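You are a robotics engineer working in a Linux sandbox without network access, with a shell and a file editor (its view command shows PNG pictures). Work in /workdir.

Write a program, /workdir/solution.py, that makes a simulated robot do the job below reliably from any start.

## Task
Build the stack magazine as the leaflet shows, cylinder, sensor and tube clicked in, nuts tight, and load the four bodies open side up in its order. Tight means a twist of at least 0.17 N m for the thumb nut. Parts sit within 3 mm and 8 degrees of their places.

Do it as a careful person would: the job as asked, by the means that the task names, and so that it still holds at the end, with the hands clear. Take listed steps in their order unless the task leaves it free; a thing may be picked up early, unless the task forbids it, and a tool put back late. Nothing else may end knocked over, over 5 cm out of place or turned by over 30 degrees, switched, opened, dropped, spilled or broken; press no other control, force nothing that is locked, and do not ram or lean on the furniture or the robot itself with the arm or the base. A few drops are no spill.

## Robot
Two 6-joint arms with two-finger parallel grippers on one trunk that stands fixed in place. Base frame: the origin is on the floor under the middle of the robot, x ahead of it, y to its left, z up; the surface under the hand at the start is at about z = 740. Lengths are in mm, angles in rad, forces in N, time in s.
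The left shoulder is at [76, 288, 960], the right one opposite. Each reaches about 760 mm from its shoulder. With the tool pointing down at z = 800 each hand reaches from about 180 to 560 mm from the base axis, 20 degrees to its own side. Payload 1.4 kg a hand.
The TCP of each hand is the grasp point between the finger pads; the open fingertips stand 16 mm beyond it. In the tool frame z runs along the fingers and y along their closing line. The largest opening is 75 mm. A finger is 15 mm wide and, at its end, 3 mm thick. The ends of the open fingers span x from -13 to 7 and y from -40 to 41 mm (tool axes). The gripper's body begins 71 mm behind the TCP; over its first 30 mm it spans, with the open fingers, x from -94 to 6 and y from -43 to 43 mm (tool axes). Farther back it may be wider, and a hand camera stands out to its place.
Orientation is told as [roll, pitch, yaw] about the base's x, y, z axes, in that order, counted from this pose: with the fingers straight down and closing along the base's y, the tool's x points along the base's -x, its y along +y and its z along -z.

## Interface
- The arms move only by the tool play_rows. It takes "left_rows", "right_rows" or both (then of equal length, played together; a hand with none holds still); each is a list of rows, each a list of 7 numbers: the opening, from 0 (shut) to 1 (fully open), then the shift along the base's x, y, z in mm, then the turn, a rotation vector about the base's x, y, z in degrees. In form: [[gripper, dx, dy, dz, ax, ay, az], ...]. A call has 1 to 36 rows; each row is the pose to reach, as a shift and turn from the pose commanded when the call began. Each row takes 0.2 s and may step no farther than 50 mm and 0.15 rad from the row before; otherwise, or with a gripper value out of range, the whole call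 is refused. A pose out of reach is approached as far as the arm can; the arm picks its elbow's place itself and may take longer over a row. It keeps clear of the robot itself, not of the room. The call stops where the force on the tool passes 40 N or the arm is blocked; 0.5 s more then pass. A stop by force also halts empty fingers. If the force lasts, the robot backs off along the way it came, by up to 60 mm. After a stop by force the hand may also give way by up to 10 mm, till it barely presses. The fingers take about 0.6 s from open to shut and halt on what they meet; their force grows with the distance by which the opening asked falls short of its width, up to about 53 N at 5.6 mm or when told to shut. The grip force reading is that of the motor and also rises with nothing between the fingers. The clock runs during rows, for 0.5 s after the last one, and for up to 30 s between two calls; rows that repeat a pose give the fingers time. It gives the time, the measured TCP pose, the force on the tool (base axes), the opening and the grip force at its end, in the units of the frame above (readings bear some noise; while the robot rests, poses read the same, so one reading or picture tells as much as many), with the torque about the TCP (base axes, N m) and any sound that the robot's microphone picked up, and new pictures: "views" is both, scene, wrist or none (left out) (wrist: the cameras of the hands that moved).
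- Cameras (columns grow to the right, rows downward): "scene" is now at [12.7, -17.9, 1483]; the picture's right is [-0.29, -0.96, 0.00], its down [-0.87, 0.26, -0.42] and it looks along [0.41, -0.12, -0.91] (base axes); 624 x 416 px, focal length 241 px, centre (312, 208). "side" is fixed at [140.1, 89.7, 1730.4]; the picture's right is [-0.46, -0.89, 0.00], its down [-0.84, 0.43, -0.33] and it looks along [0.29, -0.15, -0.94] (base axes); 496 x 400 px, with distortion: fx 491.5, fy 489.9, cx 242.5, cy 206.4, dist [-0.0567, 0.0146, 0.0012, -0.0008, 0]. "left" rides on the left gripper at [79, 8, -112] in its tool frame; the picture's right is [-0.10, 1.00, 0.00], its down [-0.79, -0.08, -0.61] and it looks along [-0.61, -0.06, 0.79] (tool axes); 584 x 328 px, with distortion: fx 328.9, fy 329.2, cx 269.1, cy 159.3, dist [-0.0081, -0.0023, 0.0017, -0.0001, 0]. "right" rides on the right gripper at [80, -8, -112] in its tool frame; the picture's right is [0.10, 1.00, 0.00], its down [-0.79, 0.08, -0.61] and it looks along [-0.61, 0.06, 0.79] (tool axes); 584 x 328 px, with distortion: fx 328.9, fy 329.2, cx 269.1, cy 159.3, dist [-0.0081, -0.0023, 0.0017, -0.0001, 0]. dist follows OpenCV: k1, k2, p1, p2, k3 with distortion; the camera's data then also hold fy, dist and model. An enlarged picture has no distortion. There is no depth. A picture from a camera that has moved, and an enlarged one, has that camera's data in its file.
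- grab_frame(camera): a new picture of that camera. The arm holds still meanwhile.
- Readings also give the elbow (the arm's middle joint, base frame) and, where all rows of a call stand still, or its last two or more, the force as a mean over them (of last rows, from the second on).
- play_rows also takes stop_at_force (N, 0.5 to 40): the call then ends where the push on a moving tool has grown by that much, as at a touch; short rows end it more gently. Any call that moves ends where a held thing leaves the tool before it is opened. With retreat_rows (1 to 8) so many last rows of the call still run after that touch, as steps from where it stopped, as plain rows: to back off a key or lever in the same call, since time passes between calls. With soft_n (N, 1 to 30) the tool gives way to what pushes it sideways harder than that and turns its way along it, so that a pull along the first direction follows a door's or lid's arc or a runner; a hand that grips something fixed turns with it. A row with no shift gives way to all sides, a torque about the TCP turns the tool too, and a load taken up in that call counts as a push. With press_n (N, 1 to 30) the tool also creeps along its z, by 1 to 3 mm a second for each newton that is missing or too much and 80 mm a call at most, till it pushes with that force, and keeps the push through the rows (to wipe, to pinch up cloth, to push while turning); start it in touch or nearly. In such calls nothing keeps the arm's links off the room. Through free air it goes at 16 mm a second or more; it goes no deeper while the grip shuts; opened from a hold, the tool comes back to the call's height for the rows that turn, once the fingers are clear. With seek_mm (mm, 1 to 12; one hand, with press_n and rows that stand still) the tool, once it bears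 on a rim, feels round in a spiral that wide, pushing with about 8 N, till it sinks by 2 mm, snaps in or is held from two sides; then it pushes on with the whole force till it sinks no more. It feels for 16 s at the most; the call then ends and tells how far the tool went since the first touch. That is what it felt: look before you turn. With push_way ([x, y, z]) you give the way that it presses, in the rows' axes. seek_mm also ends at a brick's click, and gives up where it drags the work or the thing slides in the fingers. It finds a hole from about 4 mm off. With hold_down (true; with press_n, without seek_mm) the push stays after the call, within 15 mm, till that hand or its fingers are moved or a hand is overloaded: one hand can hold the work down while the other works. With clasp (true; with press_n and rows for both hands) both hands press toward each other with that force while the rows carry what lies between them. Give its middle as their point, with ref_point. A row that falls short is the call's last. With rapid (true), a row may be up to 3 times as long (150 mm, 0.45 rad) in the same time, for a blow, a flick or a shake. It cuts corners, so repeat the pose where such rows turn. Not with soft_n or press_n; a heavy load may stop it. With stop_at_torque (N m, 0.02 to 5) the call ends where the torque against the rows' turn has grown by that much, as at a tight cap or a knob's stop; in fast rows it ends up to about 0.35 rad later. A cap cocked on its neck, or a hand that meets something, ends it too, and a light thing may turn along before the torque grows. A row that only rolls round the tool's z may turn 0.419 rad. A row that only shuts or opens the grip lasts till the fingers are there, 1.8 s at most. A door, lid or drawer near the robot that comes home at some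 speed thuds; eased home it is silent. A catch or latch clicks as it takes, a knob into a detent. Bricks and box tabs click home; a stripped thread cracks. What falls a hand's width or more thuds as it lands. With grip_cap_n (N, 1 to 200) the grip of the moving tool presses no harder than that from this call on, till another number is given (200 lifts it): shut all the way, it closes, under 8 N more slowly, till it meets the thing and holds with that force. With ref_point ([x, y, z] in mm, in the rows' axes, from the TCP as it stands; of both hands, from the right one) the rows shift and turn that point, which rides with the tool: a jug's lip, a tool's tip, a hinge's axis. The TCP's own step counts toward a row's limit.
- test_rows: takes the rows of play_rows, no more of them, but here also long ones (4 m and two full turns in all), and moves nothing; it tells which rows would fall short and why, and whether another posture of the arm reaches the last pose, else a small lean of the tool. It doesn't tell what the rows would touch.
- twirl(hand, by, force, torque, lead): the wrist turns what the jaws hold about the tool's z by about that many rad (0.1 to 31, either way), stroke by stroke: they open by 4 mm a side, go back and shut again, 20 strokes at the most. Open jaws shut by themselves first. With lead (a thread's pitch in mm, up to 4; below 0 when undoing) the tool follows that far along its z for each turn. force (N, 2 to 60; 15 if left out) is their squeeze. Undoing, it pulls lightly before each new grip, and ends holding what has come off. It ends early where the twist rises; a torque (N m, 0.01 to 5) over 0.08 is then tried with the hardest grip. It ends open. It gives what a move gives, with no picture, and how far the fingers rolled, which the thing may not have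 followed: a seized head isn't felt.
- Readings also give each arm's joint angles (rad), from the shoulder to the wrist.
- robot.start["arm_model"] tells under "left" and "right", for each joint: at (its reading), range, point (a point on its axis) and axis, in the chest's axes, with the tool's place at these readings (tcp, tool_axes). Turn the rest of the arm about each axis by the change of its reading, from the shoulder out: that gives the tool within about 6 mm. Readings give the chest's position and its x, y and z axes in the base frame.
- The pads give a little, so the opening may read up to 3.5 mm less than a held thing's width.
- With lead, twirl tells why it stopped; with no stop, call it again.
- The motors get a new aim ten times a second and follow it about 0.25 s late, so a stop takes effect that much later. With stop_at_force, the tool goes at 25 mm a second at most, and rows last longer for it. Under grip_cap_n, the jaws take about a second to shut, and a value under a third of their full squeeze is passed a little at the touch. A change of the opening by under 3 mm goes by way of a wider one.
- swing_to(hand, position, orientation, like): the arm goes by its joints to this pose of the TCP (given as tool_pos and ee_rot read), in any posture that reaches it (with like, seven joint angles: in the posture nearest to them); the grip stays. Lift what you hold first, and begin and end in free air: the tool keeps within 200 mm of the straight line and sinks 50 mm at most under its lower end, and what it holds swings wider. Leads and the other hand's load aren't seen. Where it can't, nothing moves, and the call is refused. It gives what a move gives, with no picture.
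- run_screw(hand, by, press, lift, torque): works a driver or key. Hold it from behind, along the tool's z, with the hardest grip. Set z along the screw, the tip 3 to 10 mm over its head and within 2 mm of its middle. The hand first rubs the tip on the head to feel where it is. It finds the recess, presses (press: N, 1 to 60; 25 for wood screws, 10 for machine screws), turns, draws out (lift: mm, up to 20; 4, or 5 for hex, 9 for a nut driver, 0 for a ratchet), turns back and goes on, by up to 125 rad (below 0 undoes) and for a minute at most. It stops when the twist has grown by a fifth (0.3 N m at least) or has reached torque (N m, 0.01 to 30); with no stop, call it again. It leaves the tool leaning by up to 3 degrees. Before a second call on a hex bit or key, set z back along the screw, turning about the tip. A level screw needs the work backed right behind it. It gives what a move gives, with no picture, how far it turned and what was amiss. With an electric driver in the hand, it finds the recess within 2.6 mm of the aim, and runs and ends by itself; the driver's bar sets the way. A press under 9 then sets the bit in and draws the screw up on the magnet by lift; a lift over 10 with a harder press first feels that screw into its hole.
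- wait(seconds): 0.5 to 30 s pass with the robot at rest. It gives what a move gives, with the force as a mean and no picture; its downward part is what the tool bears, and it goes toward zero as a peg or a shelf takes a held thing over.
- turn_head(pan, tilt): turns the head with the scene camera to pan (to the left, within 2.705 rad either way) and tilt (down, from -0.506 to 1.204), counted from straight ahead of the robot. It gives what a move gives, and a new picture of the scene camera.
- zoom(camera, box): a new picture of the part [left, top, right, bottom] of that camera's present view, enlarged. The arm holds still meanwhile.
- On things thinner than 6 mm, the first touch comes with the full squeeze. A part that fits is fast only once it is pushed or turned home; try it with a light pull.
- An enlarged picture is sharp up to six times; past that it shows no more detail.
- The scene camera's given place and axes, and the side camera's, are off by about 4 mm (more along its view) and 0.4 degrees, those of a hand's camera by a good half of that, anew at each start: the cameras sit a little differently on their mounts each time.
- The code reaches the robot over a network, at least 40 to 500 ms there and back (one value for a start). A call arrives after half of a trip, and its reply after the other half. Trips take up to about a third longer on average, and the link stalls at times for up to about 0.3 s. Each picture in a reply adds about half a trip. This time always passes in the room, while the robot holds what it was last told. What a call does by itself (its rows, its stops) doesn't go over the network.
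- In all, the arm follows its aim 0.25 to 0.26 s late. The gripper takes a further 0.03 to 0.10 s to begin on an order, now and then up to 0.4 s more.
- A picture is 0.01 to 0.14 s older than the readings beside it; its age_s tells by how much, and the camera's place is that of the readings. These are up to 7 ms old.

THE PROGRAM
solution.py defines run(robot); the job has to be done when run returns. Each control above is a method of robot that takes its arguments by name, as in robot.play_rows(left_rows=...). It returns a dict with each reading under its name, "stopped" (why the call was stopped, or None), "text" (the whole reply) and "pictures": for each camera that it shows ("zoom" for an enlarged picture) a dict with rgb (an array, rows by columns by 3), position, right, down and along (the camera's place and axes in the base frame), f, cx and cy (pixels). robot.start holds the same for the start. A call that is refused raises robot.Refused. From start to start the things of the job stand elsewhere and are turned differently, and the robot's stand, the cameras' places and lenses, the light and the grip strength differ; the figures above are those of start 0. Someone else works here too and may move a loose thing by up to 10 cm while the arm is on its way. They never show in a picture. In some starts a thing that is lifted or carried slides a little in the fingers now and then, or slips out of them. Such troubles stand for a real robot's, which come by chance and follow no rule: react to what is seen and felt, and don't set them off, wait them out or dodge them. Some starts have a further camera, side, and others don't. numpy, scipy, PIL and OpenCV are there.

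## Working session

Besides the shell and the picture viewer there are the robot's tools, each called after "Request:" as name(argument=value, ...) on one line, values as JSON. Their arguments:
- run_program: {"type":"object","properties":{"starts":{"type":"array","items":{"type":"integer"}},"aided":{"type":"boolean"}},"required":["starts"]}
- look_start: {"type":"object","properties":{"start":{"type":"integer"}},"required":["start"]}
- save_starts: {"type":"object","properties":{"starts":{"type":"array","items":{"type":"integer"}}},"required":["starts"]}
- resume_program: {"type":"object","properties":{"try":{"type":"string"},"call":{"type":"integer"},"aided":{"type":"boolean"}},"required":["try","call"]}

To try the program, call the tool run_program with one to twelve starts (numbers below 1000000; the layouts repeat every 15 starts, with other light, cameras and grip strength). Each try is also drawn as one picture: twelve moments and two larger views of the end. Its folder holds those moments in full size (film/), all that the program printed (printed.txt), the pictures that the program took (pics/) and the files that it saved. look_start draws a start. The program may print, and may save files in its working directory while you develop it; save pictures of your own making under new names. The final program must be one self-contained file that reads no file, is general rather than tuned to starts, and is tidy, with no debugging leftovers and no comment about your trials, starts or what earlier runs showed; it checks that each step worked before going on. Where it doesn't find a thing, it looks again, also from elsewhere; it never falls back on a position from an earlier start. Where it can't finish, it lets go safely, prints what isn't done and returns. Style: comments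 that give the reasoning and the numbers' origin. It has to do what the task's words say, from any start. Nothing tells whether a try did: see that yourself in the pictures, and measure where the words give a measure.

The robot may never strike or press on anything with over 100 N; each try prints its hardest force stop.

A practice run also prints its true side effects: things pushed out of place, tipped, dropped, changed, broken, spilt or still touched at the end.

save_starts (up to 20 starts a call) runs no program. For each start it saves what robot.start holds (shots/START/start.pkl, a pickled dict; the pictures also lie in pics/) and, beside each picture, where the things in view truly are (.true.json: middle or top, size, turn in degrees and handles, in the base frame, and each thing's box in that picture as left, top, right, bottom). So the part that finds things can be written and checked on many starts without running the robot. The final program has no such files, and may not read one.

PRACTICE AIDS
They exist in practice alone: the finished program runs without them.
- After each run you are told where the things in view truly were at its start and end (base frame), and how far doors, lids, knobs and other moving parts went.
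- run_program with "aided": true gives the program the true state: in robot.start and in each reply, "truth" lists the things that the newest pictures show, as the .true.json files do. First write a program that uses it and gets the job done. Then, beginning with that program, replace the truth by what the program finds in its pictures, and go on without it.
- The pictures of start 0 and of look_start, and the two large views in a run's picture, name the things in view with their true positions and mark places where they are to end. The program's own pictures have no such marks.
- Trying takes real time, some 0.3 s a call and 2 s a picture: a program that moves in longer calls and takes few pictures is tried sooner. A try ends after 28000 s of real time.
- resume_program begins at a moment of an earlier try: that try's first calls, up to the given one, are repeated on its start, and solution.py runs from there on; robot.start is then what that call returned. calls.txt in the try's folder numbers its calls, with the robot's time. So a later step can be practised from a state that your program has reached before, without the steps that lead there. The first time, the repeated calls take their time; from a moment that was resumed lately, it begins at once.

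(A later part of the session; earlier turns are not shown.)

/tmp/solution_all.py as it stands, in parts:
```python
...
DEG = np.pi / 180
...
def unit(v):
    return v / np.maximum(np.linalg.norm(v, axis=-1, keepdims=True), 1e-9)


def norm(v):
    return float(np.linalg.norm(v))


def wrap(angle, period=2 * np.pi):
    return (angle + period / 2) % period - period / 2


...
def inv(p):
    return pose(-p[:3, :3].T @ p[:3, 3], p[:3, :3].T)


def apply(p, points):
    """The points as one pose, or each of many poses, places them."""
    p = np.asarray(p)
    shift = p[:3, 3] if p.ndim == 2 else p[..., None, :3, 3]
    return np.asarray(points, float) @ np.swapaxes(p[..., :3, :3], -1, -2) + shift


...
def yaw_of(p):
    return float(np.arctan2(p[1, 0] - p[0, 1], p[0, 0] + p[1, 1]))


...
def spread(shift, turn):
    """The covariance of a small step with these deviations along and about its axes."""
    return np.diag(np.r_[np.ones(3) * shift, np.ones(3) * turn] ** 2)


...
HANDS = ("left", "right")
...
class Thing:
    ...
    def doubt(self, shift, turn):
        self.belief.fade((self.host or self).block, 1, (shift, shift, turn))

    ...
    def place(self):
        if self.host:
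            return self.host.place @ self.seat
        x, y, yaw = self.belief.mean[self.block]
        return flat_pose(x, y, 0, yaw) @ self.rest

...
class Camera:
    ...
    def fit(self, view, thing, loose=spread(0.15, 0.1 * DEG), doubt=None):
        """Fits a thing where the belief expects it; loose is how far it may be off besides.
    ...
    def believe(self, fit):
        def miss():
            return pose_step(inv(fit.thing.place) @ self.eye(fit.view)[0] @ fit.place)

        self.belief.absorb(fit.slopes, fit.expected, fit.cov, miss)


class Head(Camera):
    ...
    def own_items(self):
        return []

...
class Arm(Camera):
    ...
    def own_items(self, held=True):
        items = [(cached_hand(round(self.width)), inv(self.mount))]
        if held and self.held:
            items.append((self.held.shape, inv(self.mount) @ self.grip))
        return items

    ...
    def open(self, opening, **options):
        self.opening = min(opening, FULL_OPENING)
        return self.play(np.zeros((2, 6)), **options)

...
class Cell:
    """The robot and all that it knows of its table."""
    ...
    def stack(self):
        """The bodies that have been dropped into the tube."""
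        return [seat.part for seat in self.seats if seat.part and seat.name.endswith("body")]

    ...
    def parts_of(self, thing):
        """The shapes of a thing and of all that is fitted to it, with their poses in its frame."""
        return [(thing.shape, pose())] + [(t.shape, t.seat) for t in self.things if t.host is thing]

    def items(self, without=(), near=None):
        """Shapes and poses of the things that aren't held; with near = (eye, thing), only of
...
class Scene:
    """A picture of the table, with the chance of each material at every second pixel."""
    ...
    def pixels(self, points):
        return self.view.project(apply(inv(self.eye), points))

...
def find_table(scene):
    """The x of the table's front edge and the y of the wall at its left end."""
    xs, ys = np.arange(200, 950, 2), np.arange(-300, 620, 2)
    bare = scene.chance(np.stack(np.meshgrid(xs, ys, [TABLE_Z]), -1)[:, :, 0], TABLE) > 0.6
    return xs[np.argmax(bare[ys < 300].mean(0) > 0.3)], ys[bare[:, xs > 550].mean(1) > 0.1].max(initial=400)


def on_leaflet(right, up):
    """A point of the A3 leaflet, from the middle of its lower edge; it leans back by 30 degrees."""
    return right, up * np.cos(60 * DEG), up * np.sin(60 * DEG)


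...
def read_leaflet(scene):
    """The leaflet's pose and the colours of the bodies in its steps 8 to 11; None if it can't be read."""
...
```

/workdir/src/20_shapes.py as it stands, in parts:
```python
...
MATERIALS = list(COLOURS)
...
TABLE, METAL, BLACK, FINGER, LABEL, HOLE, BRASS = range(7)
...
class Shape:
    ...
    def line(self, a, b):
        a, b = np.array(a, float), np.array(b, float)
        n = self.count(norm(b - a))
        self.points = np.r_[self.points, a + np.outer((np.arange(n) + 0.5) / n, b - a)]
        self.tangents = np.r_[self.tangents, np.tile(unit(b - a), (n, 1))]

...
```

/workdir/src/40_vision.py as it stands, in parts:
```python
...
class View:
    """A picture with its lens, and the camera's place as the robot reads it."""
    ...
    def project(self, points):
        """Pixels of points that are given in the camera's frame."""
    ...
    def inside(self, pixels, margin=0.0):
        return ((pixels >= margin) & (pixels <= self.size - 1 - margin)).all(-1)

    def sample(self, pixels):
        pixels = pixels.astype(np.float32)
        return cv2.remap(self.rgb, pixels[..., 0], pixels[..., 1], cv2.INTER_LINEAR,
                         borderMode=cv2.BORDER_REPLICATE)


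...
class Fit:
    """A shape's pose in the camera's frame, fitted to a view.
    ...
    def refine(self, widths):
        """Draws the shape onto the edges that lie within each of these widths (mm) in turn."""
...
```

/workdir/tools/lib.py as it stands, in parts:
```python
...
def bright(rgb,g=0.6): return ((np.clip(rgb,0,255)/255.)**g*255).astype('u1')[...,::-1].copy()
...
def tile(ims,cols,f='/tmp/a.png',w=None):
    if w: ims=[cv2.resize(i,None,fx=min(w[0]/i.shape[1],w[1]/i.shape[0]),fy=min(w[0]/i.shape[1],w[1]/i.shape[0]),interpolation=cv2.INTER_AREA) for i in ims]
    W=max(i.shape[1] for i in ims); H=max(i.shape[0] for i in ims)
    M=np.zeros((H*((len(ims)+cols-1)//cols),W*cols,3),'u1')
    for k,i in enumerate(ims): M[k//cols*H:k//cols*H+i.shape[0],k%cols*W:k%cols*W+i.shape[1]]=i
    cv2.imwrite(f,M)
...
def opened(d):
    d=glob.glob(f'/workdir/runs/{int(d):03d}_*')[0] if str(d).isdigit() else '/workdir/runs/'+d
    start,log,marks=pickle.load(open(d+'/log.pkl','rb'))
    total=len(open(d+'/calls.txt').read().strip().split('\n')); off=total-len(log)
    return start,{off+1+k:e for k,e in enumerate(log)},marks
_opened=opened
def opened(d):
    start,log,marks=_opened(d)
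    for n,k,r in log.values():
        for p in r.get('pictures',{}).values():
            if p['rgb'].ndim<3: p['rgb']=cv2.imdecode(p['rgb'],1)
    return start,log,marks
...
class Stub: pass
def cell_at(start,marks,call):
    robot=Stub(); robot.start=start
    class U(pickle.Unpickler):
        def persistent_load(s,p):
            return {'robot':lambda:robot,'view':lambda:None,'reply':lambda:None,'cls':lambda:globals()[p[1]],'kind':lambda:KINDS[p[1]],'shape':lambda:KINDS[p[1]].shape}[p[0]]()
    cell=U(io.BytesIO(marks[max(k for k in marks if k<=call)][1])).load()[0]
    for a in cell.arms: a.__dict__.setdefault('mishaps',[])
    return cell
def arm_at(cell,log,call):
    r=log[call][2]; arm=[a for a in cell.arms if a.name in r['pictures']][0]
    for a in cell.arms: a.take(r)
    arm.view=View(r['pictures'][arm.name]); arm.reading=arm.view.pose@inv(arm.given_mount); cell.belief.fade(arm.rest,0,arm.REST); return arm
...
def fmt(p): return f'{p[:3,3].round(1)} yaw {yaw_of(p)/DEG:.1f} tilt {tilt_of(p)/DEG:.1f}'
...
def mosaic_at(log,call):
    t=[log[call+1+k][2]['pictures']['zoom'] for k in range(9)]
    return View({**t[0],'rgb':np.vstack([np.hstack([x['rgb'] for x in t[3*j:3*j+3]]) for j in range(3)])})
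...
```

```bash
cd /workdir; cat > /tmp/q.py <<'E'
import re,glob
for d in sorted(glob.glob('/workdir/runs/039_*')+glob.glob('/workdir/runs/045_*')+glob.glob('/workdir/runs/052_*')):
    L=[re.sub(r' +',' ',l).replace('[ ','[') for l in open(d+'/trace.txt')]
    cur=None; out=[]
    for l in L:
        if '=====' in l: cur=l.split('===== ')[1].split(':')[0]; 
        if '=====' in l and cur=='bridge': out.append(l.split('=====')[1].split('w56')[0]+l.split()[-1])
        if 'seated' in l and cur in('bridge','tube'): out.append(cur[0]+l.split('seated')[1].split(']')[0]+']')
        if '] at ' in l and cur=='bridge': last=l.split('at ')[1].split(']')[0]+']'
    j=sum("hasn't dropped" in l for l in L)
    print(d[-11:],'JAM'*j,' '.join(out[:4]))
E
python3 /tmp/q.py
```

```text
039_start58   bridge:r lean 5/5 79 b [0.5 0.1 -1.1] t [0. 0.6 0.1]
039_start59   bridge:r lean 0/0 64 b [-0.3 0.2 -1. ] t [-0.2 0.3 0.8]
039_start60   bridge:l lean 0/0 -62 b [0.5 -0.2 -0.9] t [-0.3 0.4 -0. ]
039_start61   bridge:l lean 0/0 57 b [-0.1 0.5 -1.3] t [0.1 -0.4 -0.1]
039_start62   bridge:l lean 25/25 -100 b [0. 0.8 -1.1] t [0.2 0.3 0.4]
039_start63   bridge:l lean 0/0 -34 b [0.7 0.1 -0.8] t [0.5 -0.3 -0.4]
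039_start64   bridge:l lean 10/10 92 b [-0.4 0.1 -0.7] t [-0. 0.1 0.6]
039_start65   bridge:l lean 0/0 125 b [-0.4 0.5 -1. ] t [0.7 0.2 0.5]
039_start66  
039_start67   bridge:l lean 0/0 -54
039_start68   bridge:l lean 0/0 127 b [0.1 0.5 -0.9] t [-0.2 0.1 0.5]
039_start69   bridge:l lean 10/10 -11 b [0.1 0.3 -1.3] t [-0.3 0.1 0.1]
045_start70   bridge:l lean 0/0 130 b [-0.6 -0. 0.1] t [-0. -0.2 0.2]
045_start71   bridge:l lean 0/0 45 b [0.5 -0.2 0.2] t [-0.2 0.2 -0.2]
045_start72   bridge:l lean 0/0 -44 b [0.3 1.1 0.2] t [0.5 -0. -0.3]
045_start73   bridge:r lean 5/5 -126 b [-0.5 -0.3 -0.3] t [0.3 -0.2 0.2]
045_start74   bridge:r lean 0/0 69 b [0. 0.4 0. ] t [-0.9 0.6 -0.1]
045_start75   bridge:l lean 0/0 -63 b [0.7 -0.2 0.3] t [-0.9 0.5 -0.5]
045_start76   bridge:r lean 0/0 58 b [-0.1 -0.6 0.1] t [-0.3 0.5 -0.1]
045_start77   bridge:l lean 25/25 -101 b [0.4 -0. -0.2] t [-0.5 0.2 0.8]
045_start78   bridge:l lean 0/0 -46 b [-0.2 1.1 0.1] t [0.6 0.3 -0.4]
045_start79   bridge:l lean 0/0 107 b [-0.6 -0.2 0.2] t [-0.7 -1. -0.7]
045_start80   bridge:l lean 0/0 130 b [-0.8 -0.2 0.1] t [0.4 0.8 -0.6]
045_start81   bridge:l lean 0/0 -78 b [-0.4 0. -0.1]
052_start82   bridge:r lean 0/0 131 b [-0.1 0.3 0.2] t [0. -0.1 -0.3]
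052_start83 JAMJAMJAMJAM  bridge:l lean 0/0 128 b [-0.4 0. -0.2] t [-0.4 -0.3 -0. ] t [0.1 0.4 -0.3]
052_start84  
052_start85   bridge:l lean 0/0 131 b [-0.4 -0.4 0.2] t [-0.3 -0.7 0.1]
052_start86   bridge:l lean 5/5 26 b [-0.3 0.1 0.2] t [0.4 0.1 -0.2]
052_start87 JAM  bridge:l lean 0/0 -46 b [-0.1 1. -0.4] t [-0.1 -0.7 0.4] t [0.6 -0.2 0.3]
052_start88   bridge:r lean 0/0 -110 b [0.4 -0.4 -0.4] t [-0. 0.2 0.5]
052_start89 JAMJAM  bridge:r lean 0/0 70 b [-0.4 0.1 -0.1] t [-0.8 0.4 -0.1] t [-0.5 -0.9 -0.3]
052_start90 JAM  bridge:l lean 0/0 -62 b [0.1 -0.6 -0.1] t [-0.6 0.1 0.6] t [0.3 0.3 0.3]
052_start91   bridge:r lean 0/0 59 b [0.2 -0.7 -0.1] t [0.9 -0.1 -0. ]
052_start92   bridge:l lean 25/25 -100 b [0.8 0.7 -0.2]
052_start93   bridge:r lean 10/10 -34 b [-0.1 -0.5 0.1] t [-0.7 -0.1 -0.7]
```

```bash
cd /workdir; export OMP_NUM_THREADS=1; cat > /tmp/br.py <<'E'
exec(open('/workdir/tools/lib.py').read())
for run in sys.argv[1:]:
    start,log,marks=_opened(run)
    ms=[m for m in marks if marks[m][0]=='plan tube']
    if not ms: continue
    t0=[m for m in marks if marks[m][0]=='tighten'][-1]
    res=[]
    cell=cell_at(start,marks,t0); cell.__dict__.setdefault('jammed',False)
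    bridge=[t for t in cell.things if t.name=='bridge'][0]; seat=cell.seats[3]
    calls=[c for c in range(t0+1,ms[0]+14) if c in log and any(h in log[c][2].get('pictures',{}) for h in HANDS)]
    for c in calls[::2]:
        for p in log[c][2]['pictures'].values():
            if p['rgb'].ndim<3: p['rgb']=cv2.imdecode(p['rgb'],1)
        arm=arm_at(cell,log,c)
        if norm((arm.tool-bridge.place)[:2,3])>90: continue
        seat.done=False; cell.base.doubt(1,1*DEG)
        f=arm.fit(arm.view,cell.base)
        if f.support<0.5: continue
        arm.believe(f)
        others=[(s,f.place@p) for s,p in cell.parts_of(cell.base) if s is not bridge.shape]+arm.own_items()
        g=Fit(arm.view,bridge.shape,f.place@bridge.seat,spread((1,1,0.05),(0.05*DEG,0.05*DEG,1*DEG)),lambda _:others).refine([1,0.6,0.4])
        r=inv(f.place)@g.place
        res.append((r[0,3]+45,r[1,3],wrap(2*yaw_of(r))/2/DEG,g.support,*unit(inv(f.place)[:2,3]-(-45,0))))
    res=np.array(res)
    print(run,len(res),'median',np.median(res[:,:4],0),'sd',res[:,:3].std(0),'view',res[:,4:].mean(0),flush=True)
E
python3 /tmp/br.py 052_start83 052_start87 052_start89 052_start90 045_start70 039_start61 039_start64 052_start82 052_start85 > /tmp/o1 & python3 /tmp/br.py 052_start86 052_start88 052_start91 052_start93 045_start71 045_start72 045_start73 045_start74 045_start78 > /tmp/o2; wait; cat /tmp/o1 /tmp/o2
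```

```text
052_start83 10 median [ 0.66  0.19 -0.11  0.92] sd [0.13 0.15 0.18] view [ 0.79 -0.37]
052_start87 10 median [0.84 0.25 1.2  0.82] sd [0.47 0.31 0.24] view [ 0.52 -0.32]
052_start89 12 median [-0.18 -1.51 -0.02  0.93] sd [0.09 0.49 0.09] view [-0.05 -0.67]
052_start90 13 median [ 0.73 -0.33  0.68  0.81] sd [0.17 0.41 0.31] view [0.83 0.02]
045_start70 10 median [ 0.68 -1.    0.8   0.79] sd [0.17 0.61 0.25] view [ 0.77 -0.48]
039_start61 13 median [0.54 0.03 0.09 0.82] sd [0.26 0.22 0.23] view [-0.39 -0.23]
039_start64 10 median [ 0.45 -0.14 -0.36  0.76] sd [0.14 0.42 0.19] view [ 0.46 -0.8 ]
052_start82 12 median [ 0.65 -0.53 -0.53  0.9 ] sd [0.28 0.31 0.18] view [ 0.75 -0.25]
052_start85 11 median [ 1.23 -0.51  1.12  0.85] sd [0.38 0.42 0.44] view [ 0.68 -0.54]
052_start86 10 median [-0.14 -1.21  0.22  0.85] sd [0.06 0.51 0.2 ] view [-0.27 -0.79]
052_start88 11 median [ 0.22 -0.49 -0.05  0.92] sd [0.11 0.23 0.05] view [-0.21 -0.98]
052_start91 11 median [0.38 0.28 0.1  0.77] sd [0.07 0.53 0.17] view [-0.44 -0.21]
052_start93 9 median [ 0.37 -0.05  0.23  0.69] sd [0.15 0.13 0.12] view [-0.07 -0.72]
045_start71 11 median [ 0.41 -0.42  0.11  0.89] sd [0.12 0.36 0.12] view [-0.19 -0.59]
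045_start72 10 median [ 0.42 -0.11 -0.01  0.86] sd [0.25 0.07 0.11] view [ 0.54 -0.4 ]
045_start73 11 median [ 0.32 -0.99  0.21  0.79] sd [0.03 0.29 0.07] view [-0.2  -0.88]
045_start74 12 median [ 0.33 -0.93 -0.18  0.95] sd [0.04 0.45 0.08] view [-0.08 -0.67]
045_start78 12 median [-0.   -0.14  0.23  0.77] sd [0.11 0.34 0.07] view [ 0.07 -0.69]
```

```bash
cd /workdir; export OMP_NUM_THREADS=1; cat > /tmp/q.py <<'E'
exec(open('/workdir/tools/lib.py').read())
ims=[]
for run,cs in (('052_start83',(376,458,543)),('052_start87',(354,448)),('052_start89',(336,436,519)),('052_start90',(342,))):
    start,log,marks=_opened(run)
    for c in cs:
        p=log[c][2]['pictures']['zoom']; im=bright(cv2.imdecode(p['rgb'],1),0.45)[:,110:474].copy(); cv2.putText(im,f'{run[-2:]} {c}',(5,15),0,0.5,(0,0,255),1); ims.append(cv2.resize(im,None,fx=1.3,fy=1.3))
tile(ims,3)
E
python3 /tmp/q.py
```

```text
(no output)
```

View /tmp/a.png

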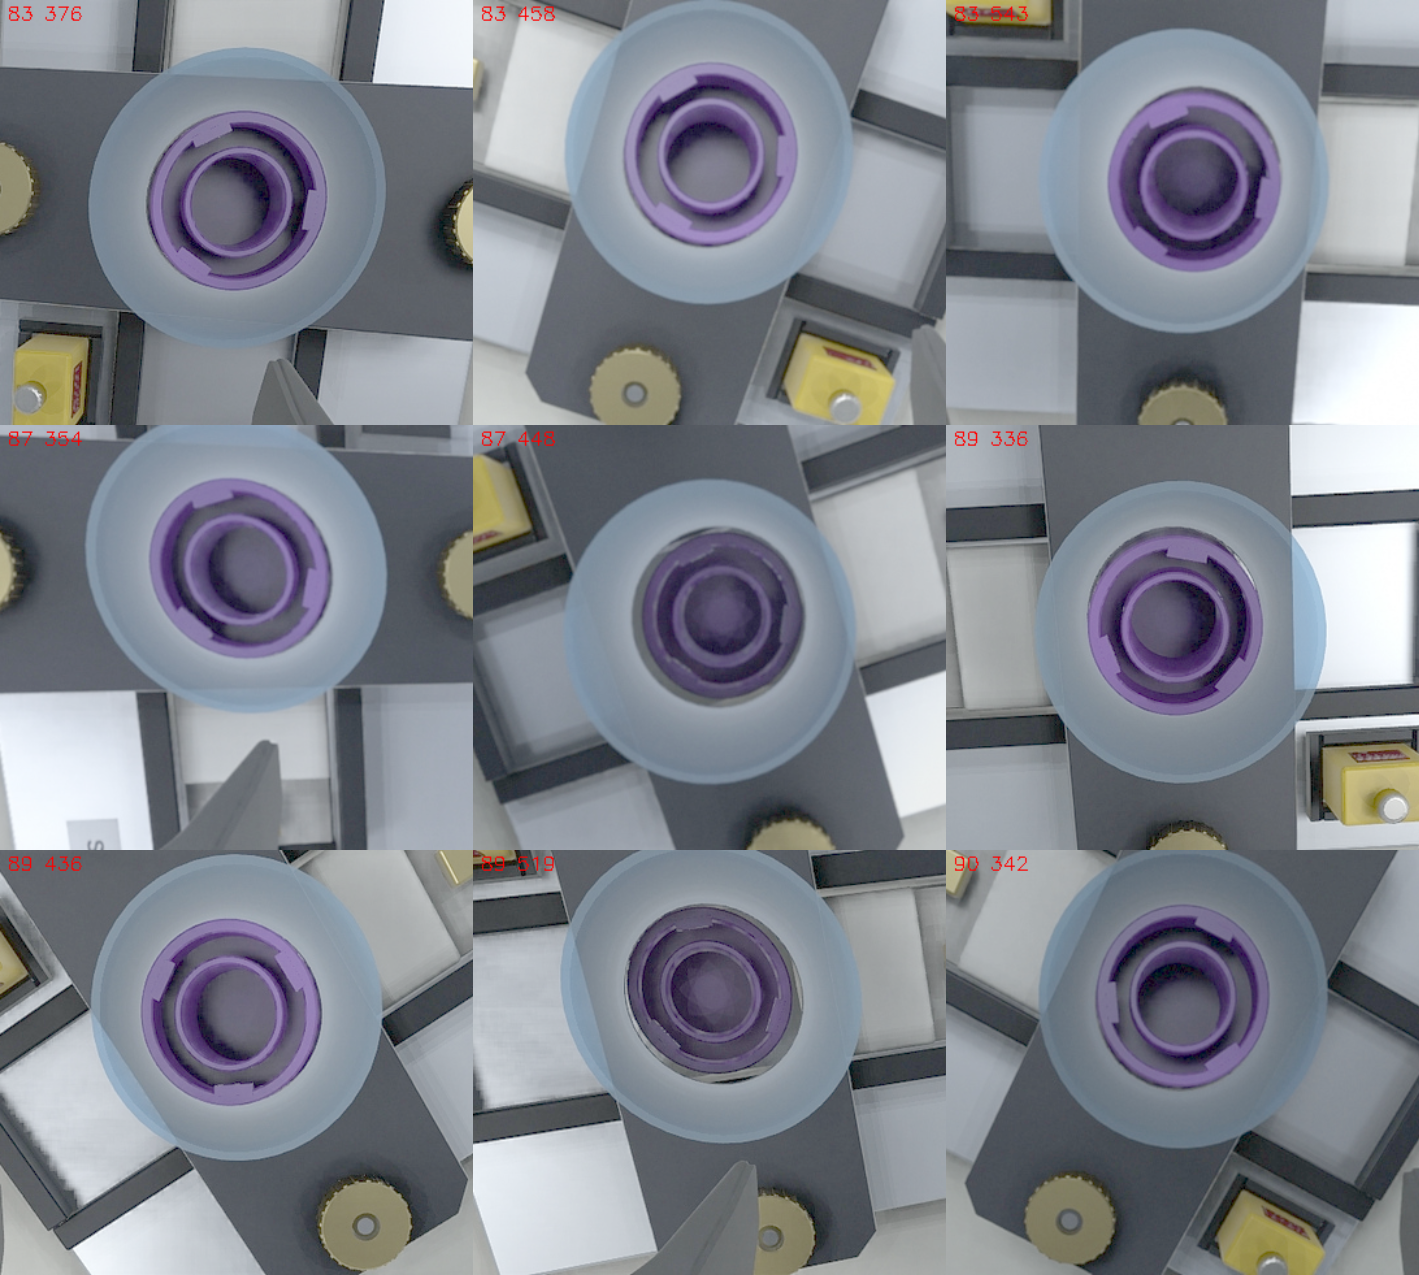

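```bash
cd /workdir; export OMP_NUM_THREADS=1; cat > /tmp/q.py <<'E'
exec(open('/workdir/tools/lib.py').read())
start,log,marks=opened('052_start84')
print([(c,log[c][0]) for c in sorted(log)][:14])
heads=[c for c in sorted(log) if log[c][0]=='turn_head']
ims=[bright(mosaic_at(log,c).rgb,0.8) for c in heads[:2]]
print(ims[0].shape, start['pictures']['scene']['f'])
tile(ims,1,w=(1400,700))
E
python3 /tmp/q.py; cat runs/052_start84/trace.txt | head -5
```

```text
[(1, 'play_rows'), (2, 'play_rows'), (3, 'turn_head'), (4, 'zoom'), (5, 'zoom'), (6, 'zoom'), (7, 'zoom'), (8, 'zoom'), (9, 'zoom'), (10, 'zoom'), (11, 'zoom'), (12, 'zoom'), (13, 'turn_head'), (14, 'zoom')]
(1248, 1872, 3) 261.1
[0 0s] fingers True [0.4 0.8 0.2] [-0.  -0.1 -0.2]
[0 0s] fingers True [-0.1 -0.1  2.5] [-0.  0.  0.]
[12 6s] !!!!! TROUBLE the leaflet can't be read < work survey survey new learn_room
[22 9s] !!!!! TROUBLE the leaflet can't be read < work survey survey new learn_room
[32 13s] !!!!! TROUBLE the leaflet can't be read < work survey survey new learn_room
```

View /tmp/a.png

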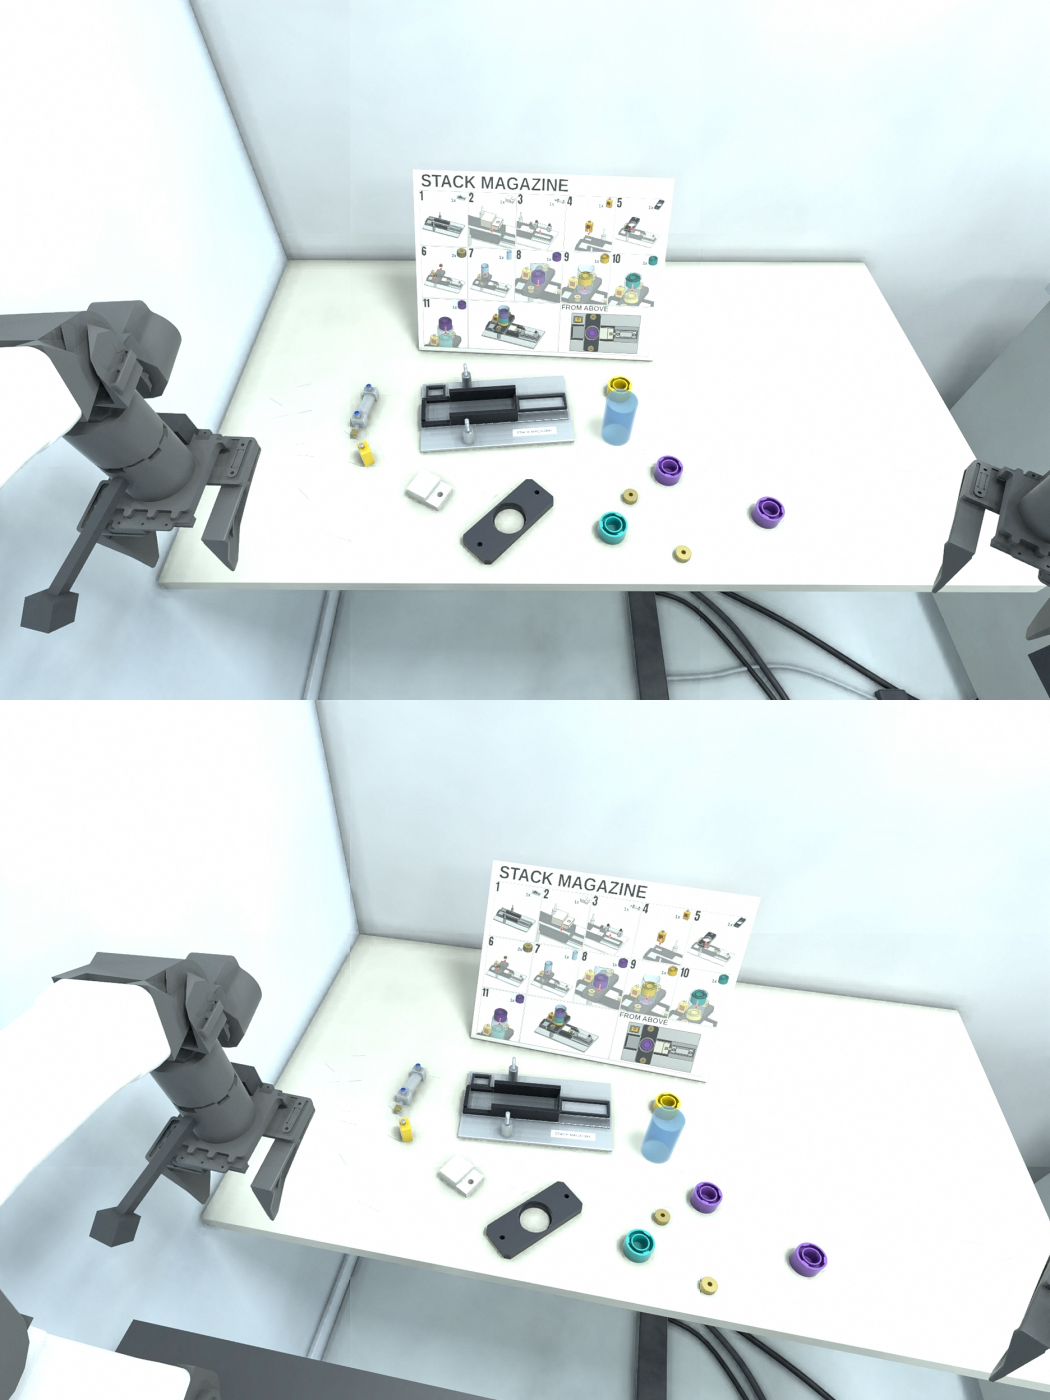

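Request:
save_starts(starts=[1000,1001,1002,1003,1004,1005,1006,1007,1008,1009,1010,1011,1012,1013,1014,1015,1016,1017,1018,1019])

```text
shots/1000: start.pkl, pics/000_scene.true.json, pics/000_right.true.json, pics/000_left.true.json, pics/000_side.true.json
shots/1001: start.pkl, pics/000_scene.true.json, pics/000_right.true.json, pics/000_left.true.json, pics/000_side.true.json
shots/1002: start.pkl, pics/000_scene.true.json, pics/000_right.true.json, pics/000_left.true.json, pics/000_side.true.json
shots/1003: start.pkl, pics/000_scene.true.json, pics/000_right.true.json, pics/000_left.true.json, pics/000_side.true.json
shots/1004: start.pkl, pics/000_scene.true.json, pics/000_right.true.json, pics/000_left.true.json, pics/000_side.true.json
shots/1005: start.pkl, pics/000_scene.true.json, pics/000_right.true.json, pics/000_left.true.json, pics/000_side.true.json
shots/1006: start.pkl, pics/000_scene.true.json, pics/000_right.true.json, pics/000_left.true.json, pics/000_side.true.json
shots/1007: start.pkl, pics/000_scene.true.json, pics/000_right.true.json, pics/000_left.true.json, pics/000_side.true.json
shots/1008: start.pkl, pics/000_scene.true.json, pics/000_right.true.json, pics/000_left.true.json, pics/000_side.true.json
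shots/1009: start.pkl, pics/000_scene.true.json, pics/000_right.true.json, pics/000_left.true.json, pics/000_side.true.json
shots/1010: start.pkl, pics/000_scene.true.json, pics/000_right.true.json, pics/000_left.true.json, pics/000_side.true.json
shots/1011: start.pkl, pics/000_scene.true.json, pics/000_right.true.json, pics/000_left.true.json, pics/000_side.true.json
shots/1012: start.pkl, pics/000_scene.true.json, pics/000_right.true.json, pics/000_left.true.json, pics/000_side.true.json
shots/1013: start.pkl, pics/000_scene.true.json, pics/000_right.true.json, pics/000_left.true.json, pics/000_side.true.json
shots/1014: start.pkl, pics/000_scene.true.json, pics/000_right.true.json, pics/000_left.true.json, pics/000_side.true.json
shots/1015: start.pkl, pics/000_scene.true.json, pics/000_right.true.json, pics/000_left.true.json, pics/000_side.true.json
shots/1016: start.pkl, pics/000_scene.true.json, pics/000_right.true.json, pics/000_left.true.json, pics/000_side.true.json
shots/1017: start.pkl, pics/000_scene.true.json, pics/000_right.true.json, pics/000_left.true.json, pics/000_side.true.json
shots/1018: start.pkl, pics/000_scene.true.json, pics/000_right.true.json, pics/000_left.true.json, pics/000_side.true.json
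shots/1019: start.pkl, pics/000_scene.true.json, pics/000_right.true.json, pics/000_left.true.json, pics/000_side.true.json
```

```bash
cd /workdir; export OMP_NUM_THREADS=1; cat > /tmp/lum.py <<'E'
exec(open('/workdir/tools/lib.py').read())
rows=[]
def stat(start):
    o=[]
    for cam in ('scene','left','right'):
        v=View(start['pictures'][cam])
        pts=np.array([(x,y,740) for x in range(360,640,10) for y in range(-380,380,10)],float)
        if cam!='scene': pts=np.array([(x,y,740) for x in range(350,640,5) for y in range(-440,400,5)],float)
        P=apply(inv(v.pose),pts); px=v.project(P); ok=v.inside(px)&(P[:,2]>50)
        if cam!='scene': ok&=px[:,1]<110
        if ok.sum()<5: o+=[0,0]; continue
        c=v.sample(px[ok][None])[0]
        o+=[np.percentile(c[:,1],70),(c.max(1)>=252).mean()*100]
    return o
seen={}
for d in glob.glob('/workdir/shots/*/start.pkl'): seen[int(d.split('/')[-2])]=stat(pickle.load(open(d,'rb')))
cache=pickle.load(open('/tmp/lumcache.pkl','rb')) if os.path.exists('/tmp/lumcache.pkl') else {}
for d in sorted(glob.glob('/workdir/runs/0[3-9]*/log.pkl')):
    n=int(d.split('start')[-1].split('/')[0])
    if n in seen or n in cache: continue
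    try: s=pickle.load(open(d,'rb'))[0]
    except Exception: continue
    if s.get('t',0)<1: cache[n]=stat(s)
pickle.dump(cache,open('/tmp/lumcache.pkl','wb')); seen.update(cache)
print(len(seen))
for key,name in ((0,'scene'),(2,'left'),(4,'right')):
    o=sorted(seen,key=lambda n:(seen[n][key],seen[n][key+1]))
    print(name,'dark',[(n,int(seen[n][key])) for n in o if seen[n][key]>0][:6],'bright',[(n,int(seen[n][key]),int(seen[n][key+1])) for n in o[-10:]])
E
python3 /tmp/lum.py
```

```text
85
scene dark [(1, 103), (85, 104), (11, 112), (70, 113), (55, 114), (91, 118)] bright [(5, 159, 0), (1013, 160, 0), (79, 161, 0), (65, 165, 0), (72, 167, 0), (1008, 168, 0), (49, 169, 0), (68, 173, 0), (1002, 207, 0), (84, 254, 75)]
left dark [(70, 75), (1007, 98), (39, 103), (85, 103), (57, 106), (0, 108)] bright [(6, 151, 0), (1018, 153, 0), (83, 153, 0), (74, 153, 0), (67, 154, 0), (72, 157, 0), (79, 157, 0), (1013, 164, 0), (46, 171, 0), (49, 187, 0)]
right dark [(60, 113), (1010, 117), (48, 123), (13, 123), (1012, 127), (74, 127)] bright [(53, 178, 0), (46, 179, 0), (49, 181, 0), (62, 182, 0), (79, 183, 0), (66, 183, 0), (59, 184, 0), (72, 187, 0), (64, 199, 0), (71, 252, 30)]
```

```bash
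cd /workdir; export OMP_NUM_THREADS=1; cat > /tmp/mos.py <<'E'
exec(open('/workdir/tools/lib.py').read())
import re
out={}
for d in sorted(glob.glob('/workdir/runs/0[345][259]_*/log.pkl')+glob.glob('/workdir/runs/045_*/log.pkl')):
    name=d.split('/')[-2]
    if name[:3] not in('032','039','045','052') or name in out: continue
    start,log,marks=_opened(name)
    heads=[c for c in sorted(log) if log[c][0]=='turn_head']
    if not heads: continue
    for h in heads[:3 if name=='052_start84' else 1]:
        out[f'{name}:{h}']=({k:v for k,v in start.items()},{c:log[c] for c in range(h,h+10)},h)
pickle.dump(out,open('/workdir/dev/mosaics.pkl','wb')); print(len(out))
E
python3 /tmp/mos.py; cat > /tmp/ml.py <<'E'
exec(open('/workdir/tools/lib.py').read())
MOS=pickle.load(open('/workdir/dev/mosaics.pkl','rb'))
def scene_of(key):
    start,log,h=MOS[key]
    for n,k,r in log.values():
        for p in r.get('pictures',{}).values():
            if p['rgb'].ndim<3: p['rgb']=cv2.imdecode(p['rgb'],1)
    robot=Stub(); robot.start=start; cell=Cell(robot)
    return Scene(cell.head,mosaic_at(log,h))
E
cat > /tmp/q.py <<'E'
exec(open('/tmp/ml.py').read())
s=scene_of('052_start85:3'); pl=read_leaflet(s)[0]; print(fmt(pl))
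R,U=np.meshgrid(np.arange(-230,230,0.5),np.arange(310,-10,-0.5))
P=np.stack(on_leaflet(R,U),-1)
a=bright(s.view.sample(s.pixels(apply(pl,P))),0.8)
for r in range(-200,201,40): cv2.putText(a,str(r),(int((r+230)*2),635),0,0.4,(0,0,255),1); cv2.line(a,(int((r+230)*2),620),(int((r+230)*2),640),(0,0,255))
for u in range(0,301,20): cv2.putText(a,str(u),(0,int((310-u)*2)),0,0.4,(0,0,255),1)
s=scene_of('052_start84:3')
b=(np.stack([s.chances[TABLE],s.chances[MATERIALS.index('white')],s.chances[METAL]],-1)*255).astype('u1'); print(find_table(s))
tile([a,b],2)
E
python3 /tmp/q.py
```

```text
50
[667.1  49.3 740. ] yaw -85.5 tilt 0.0
(np.int64(348), np.int64(618))
```

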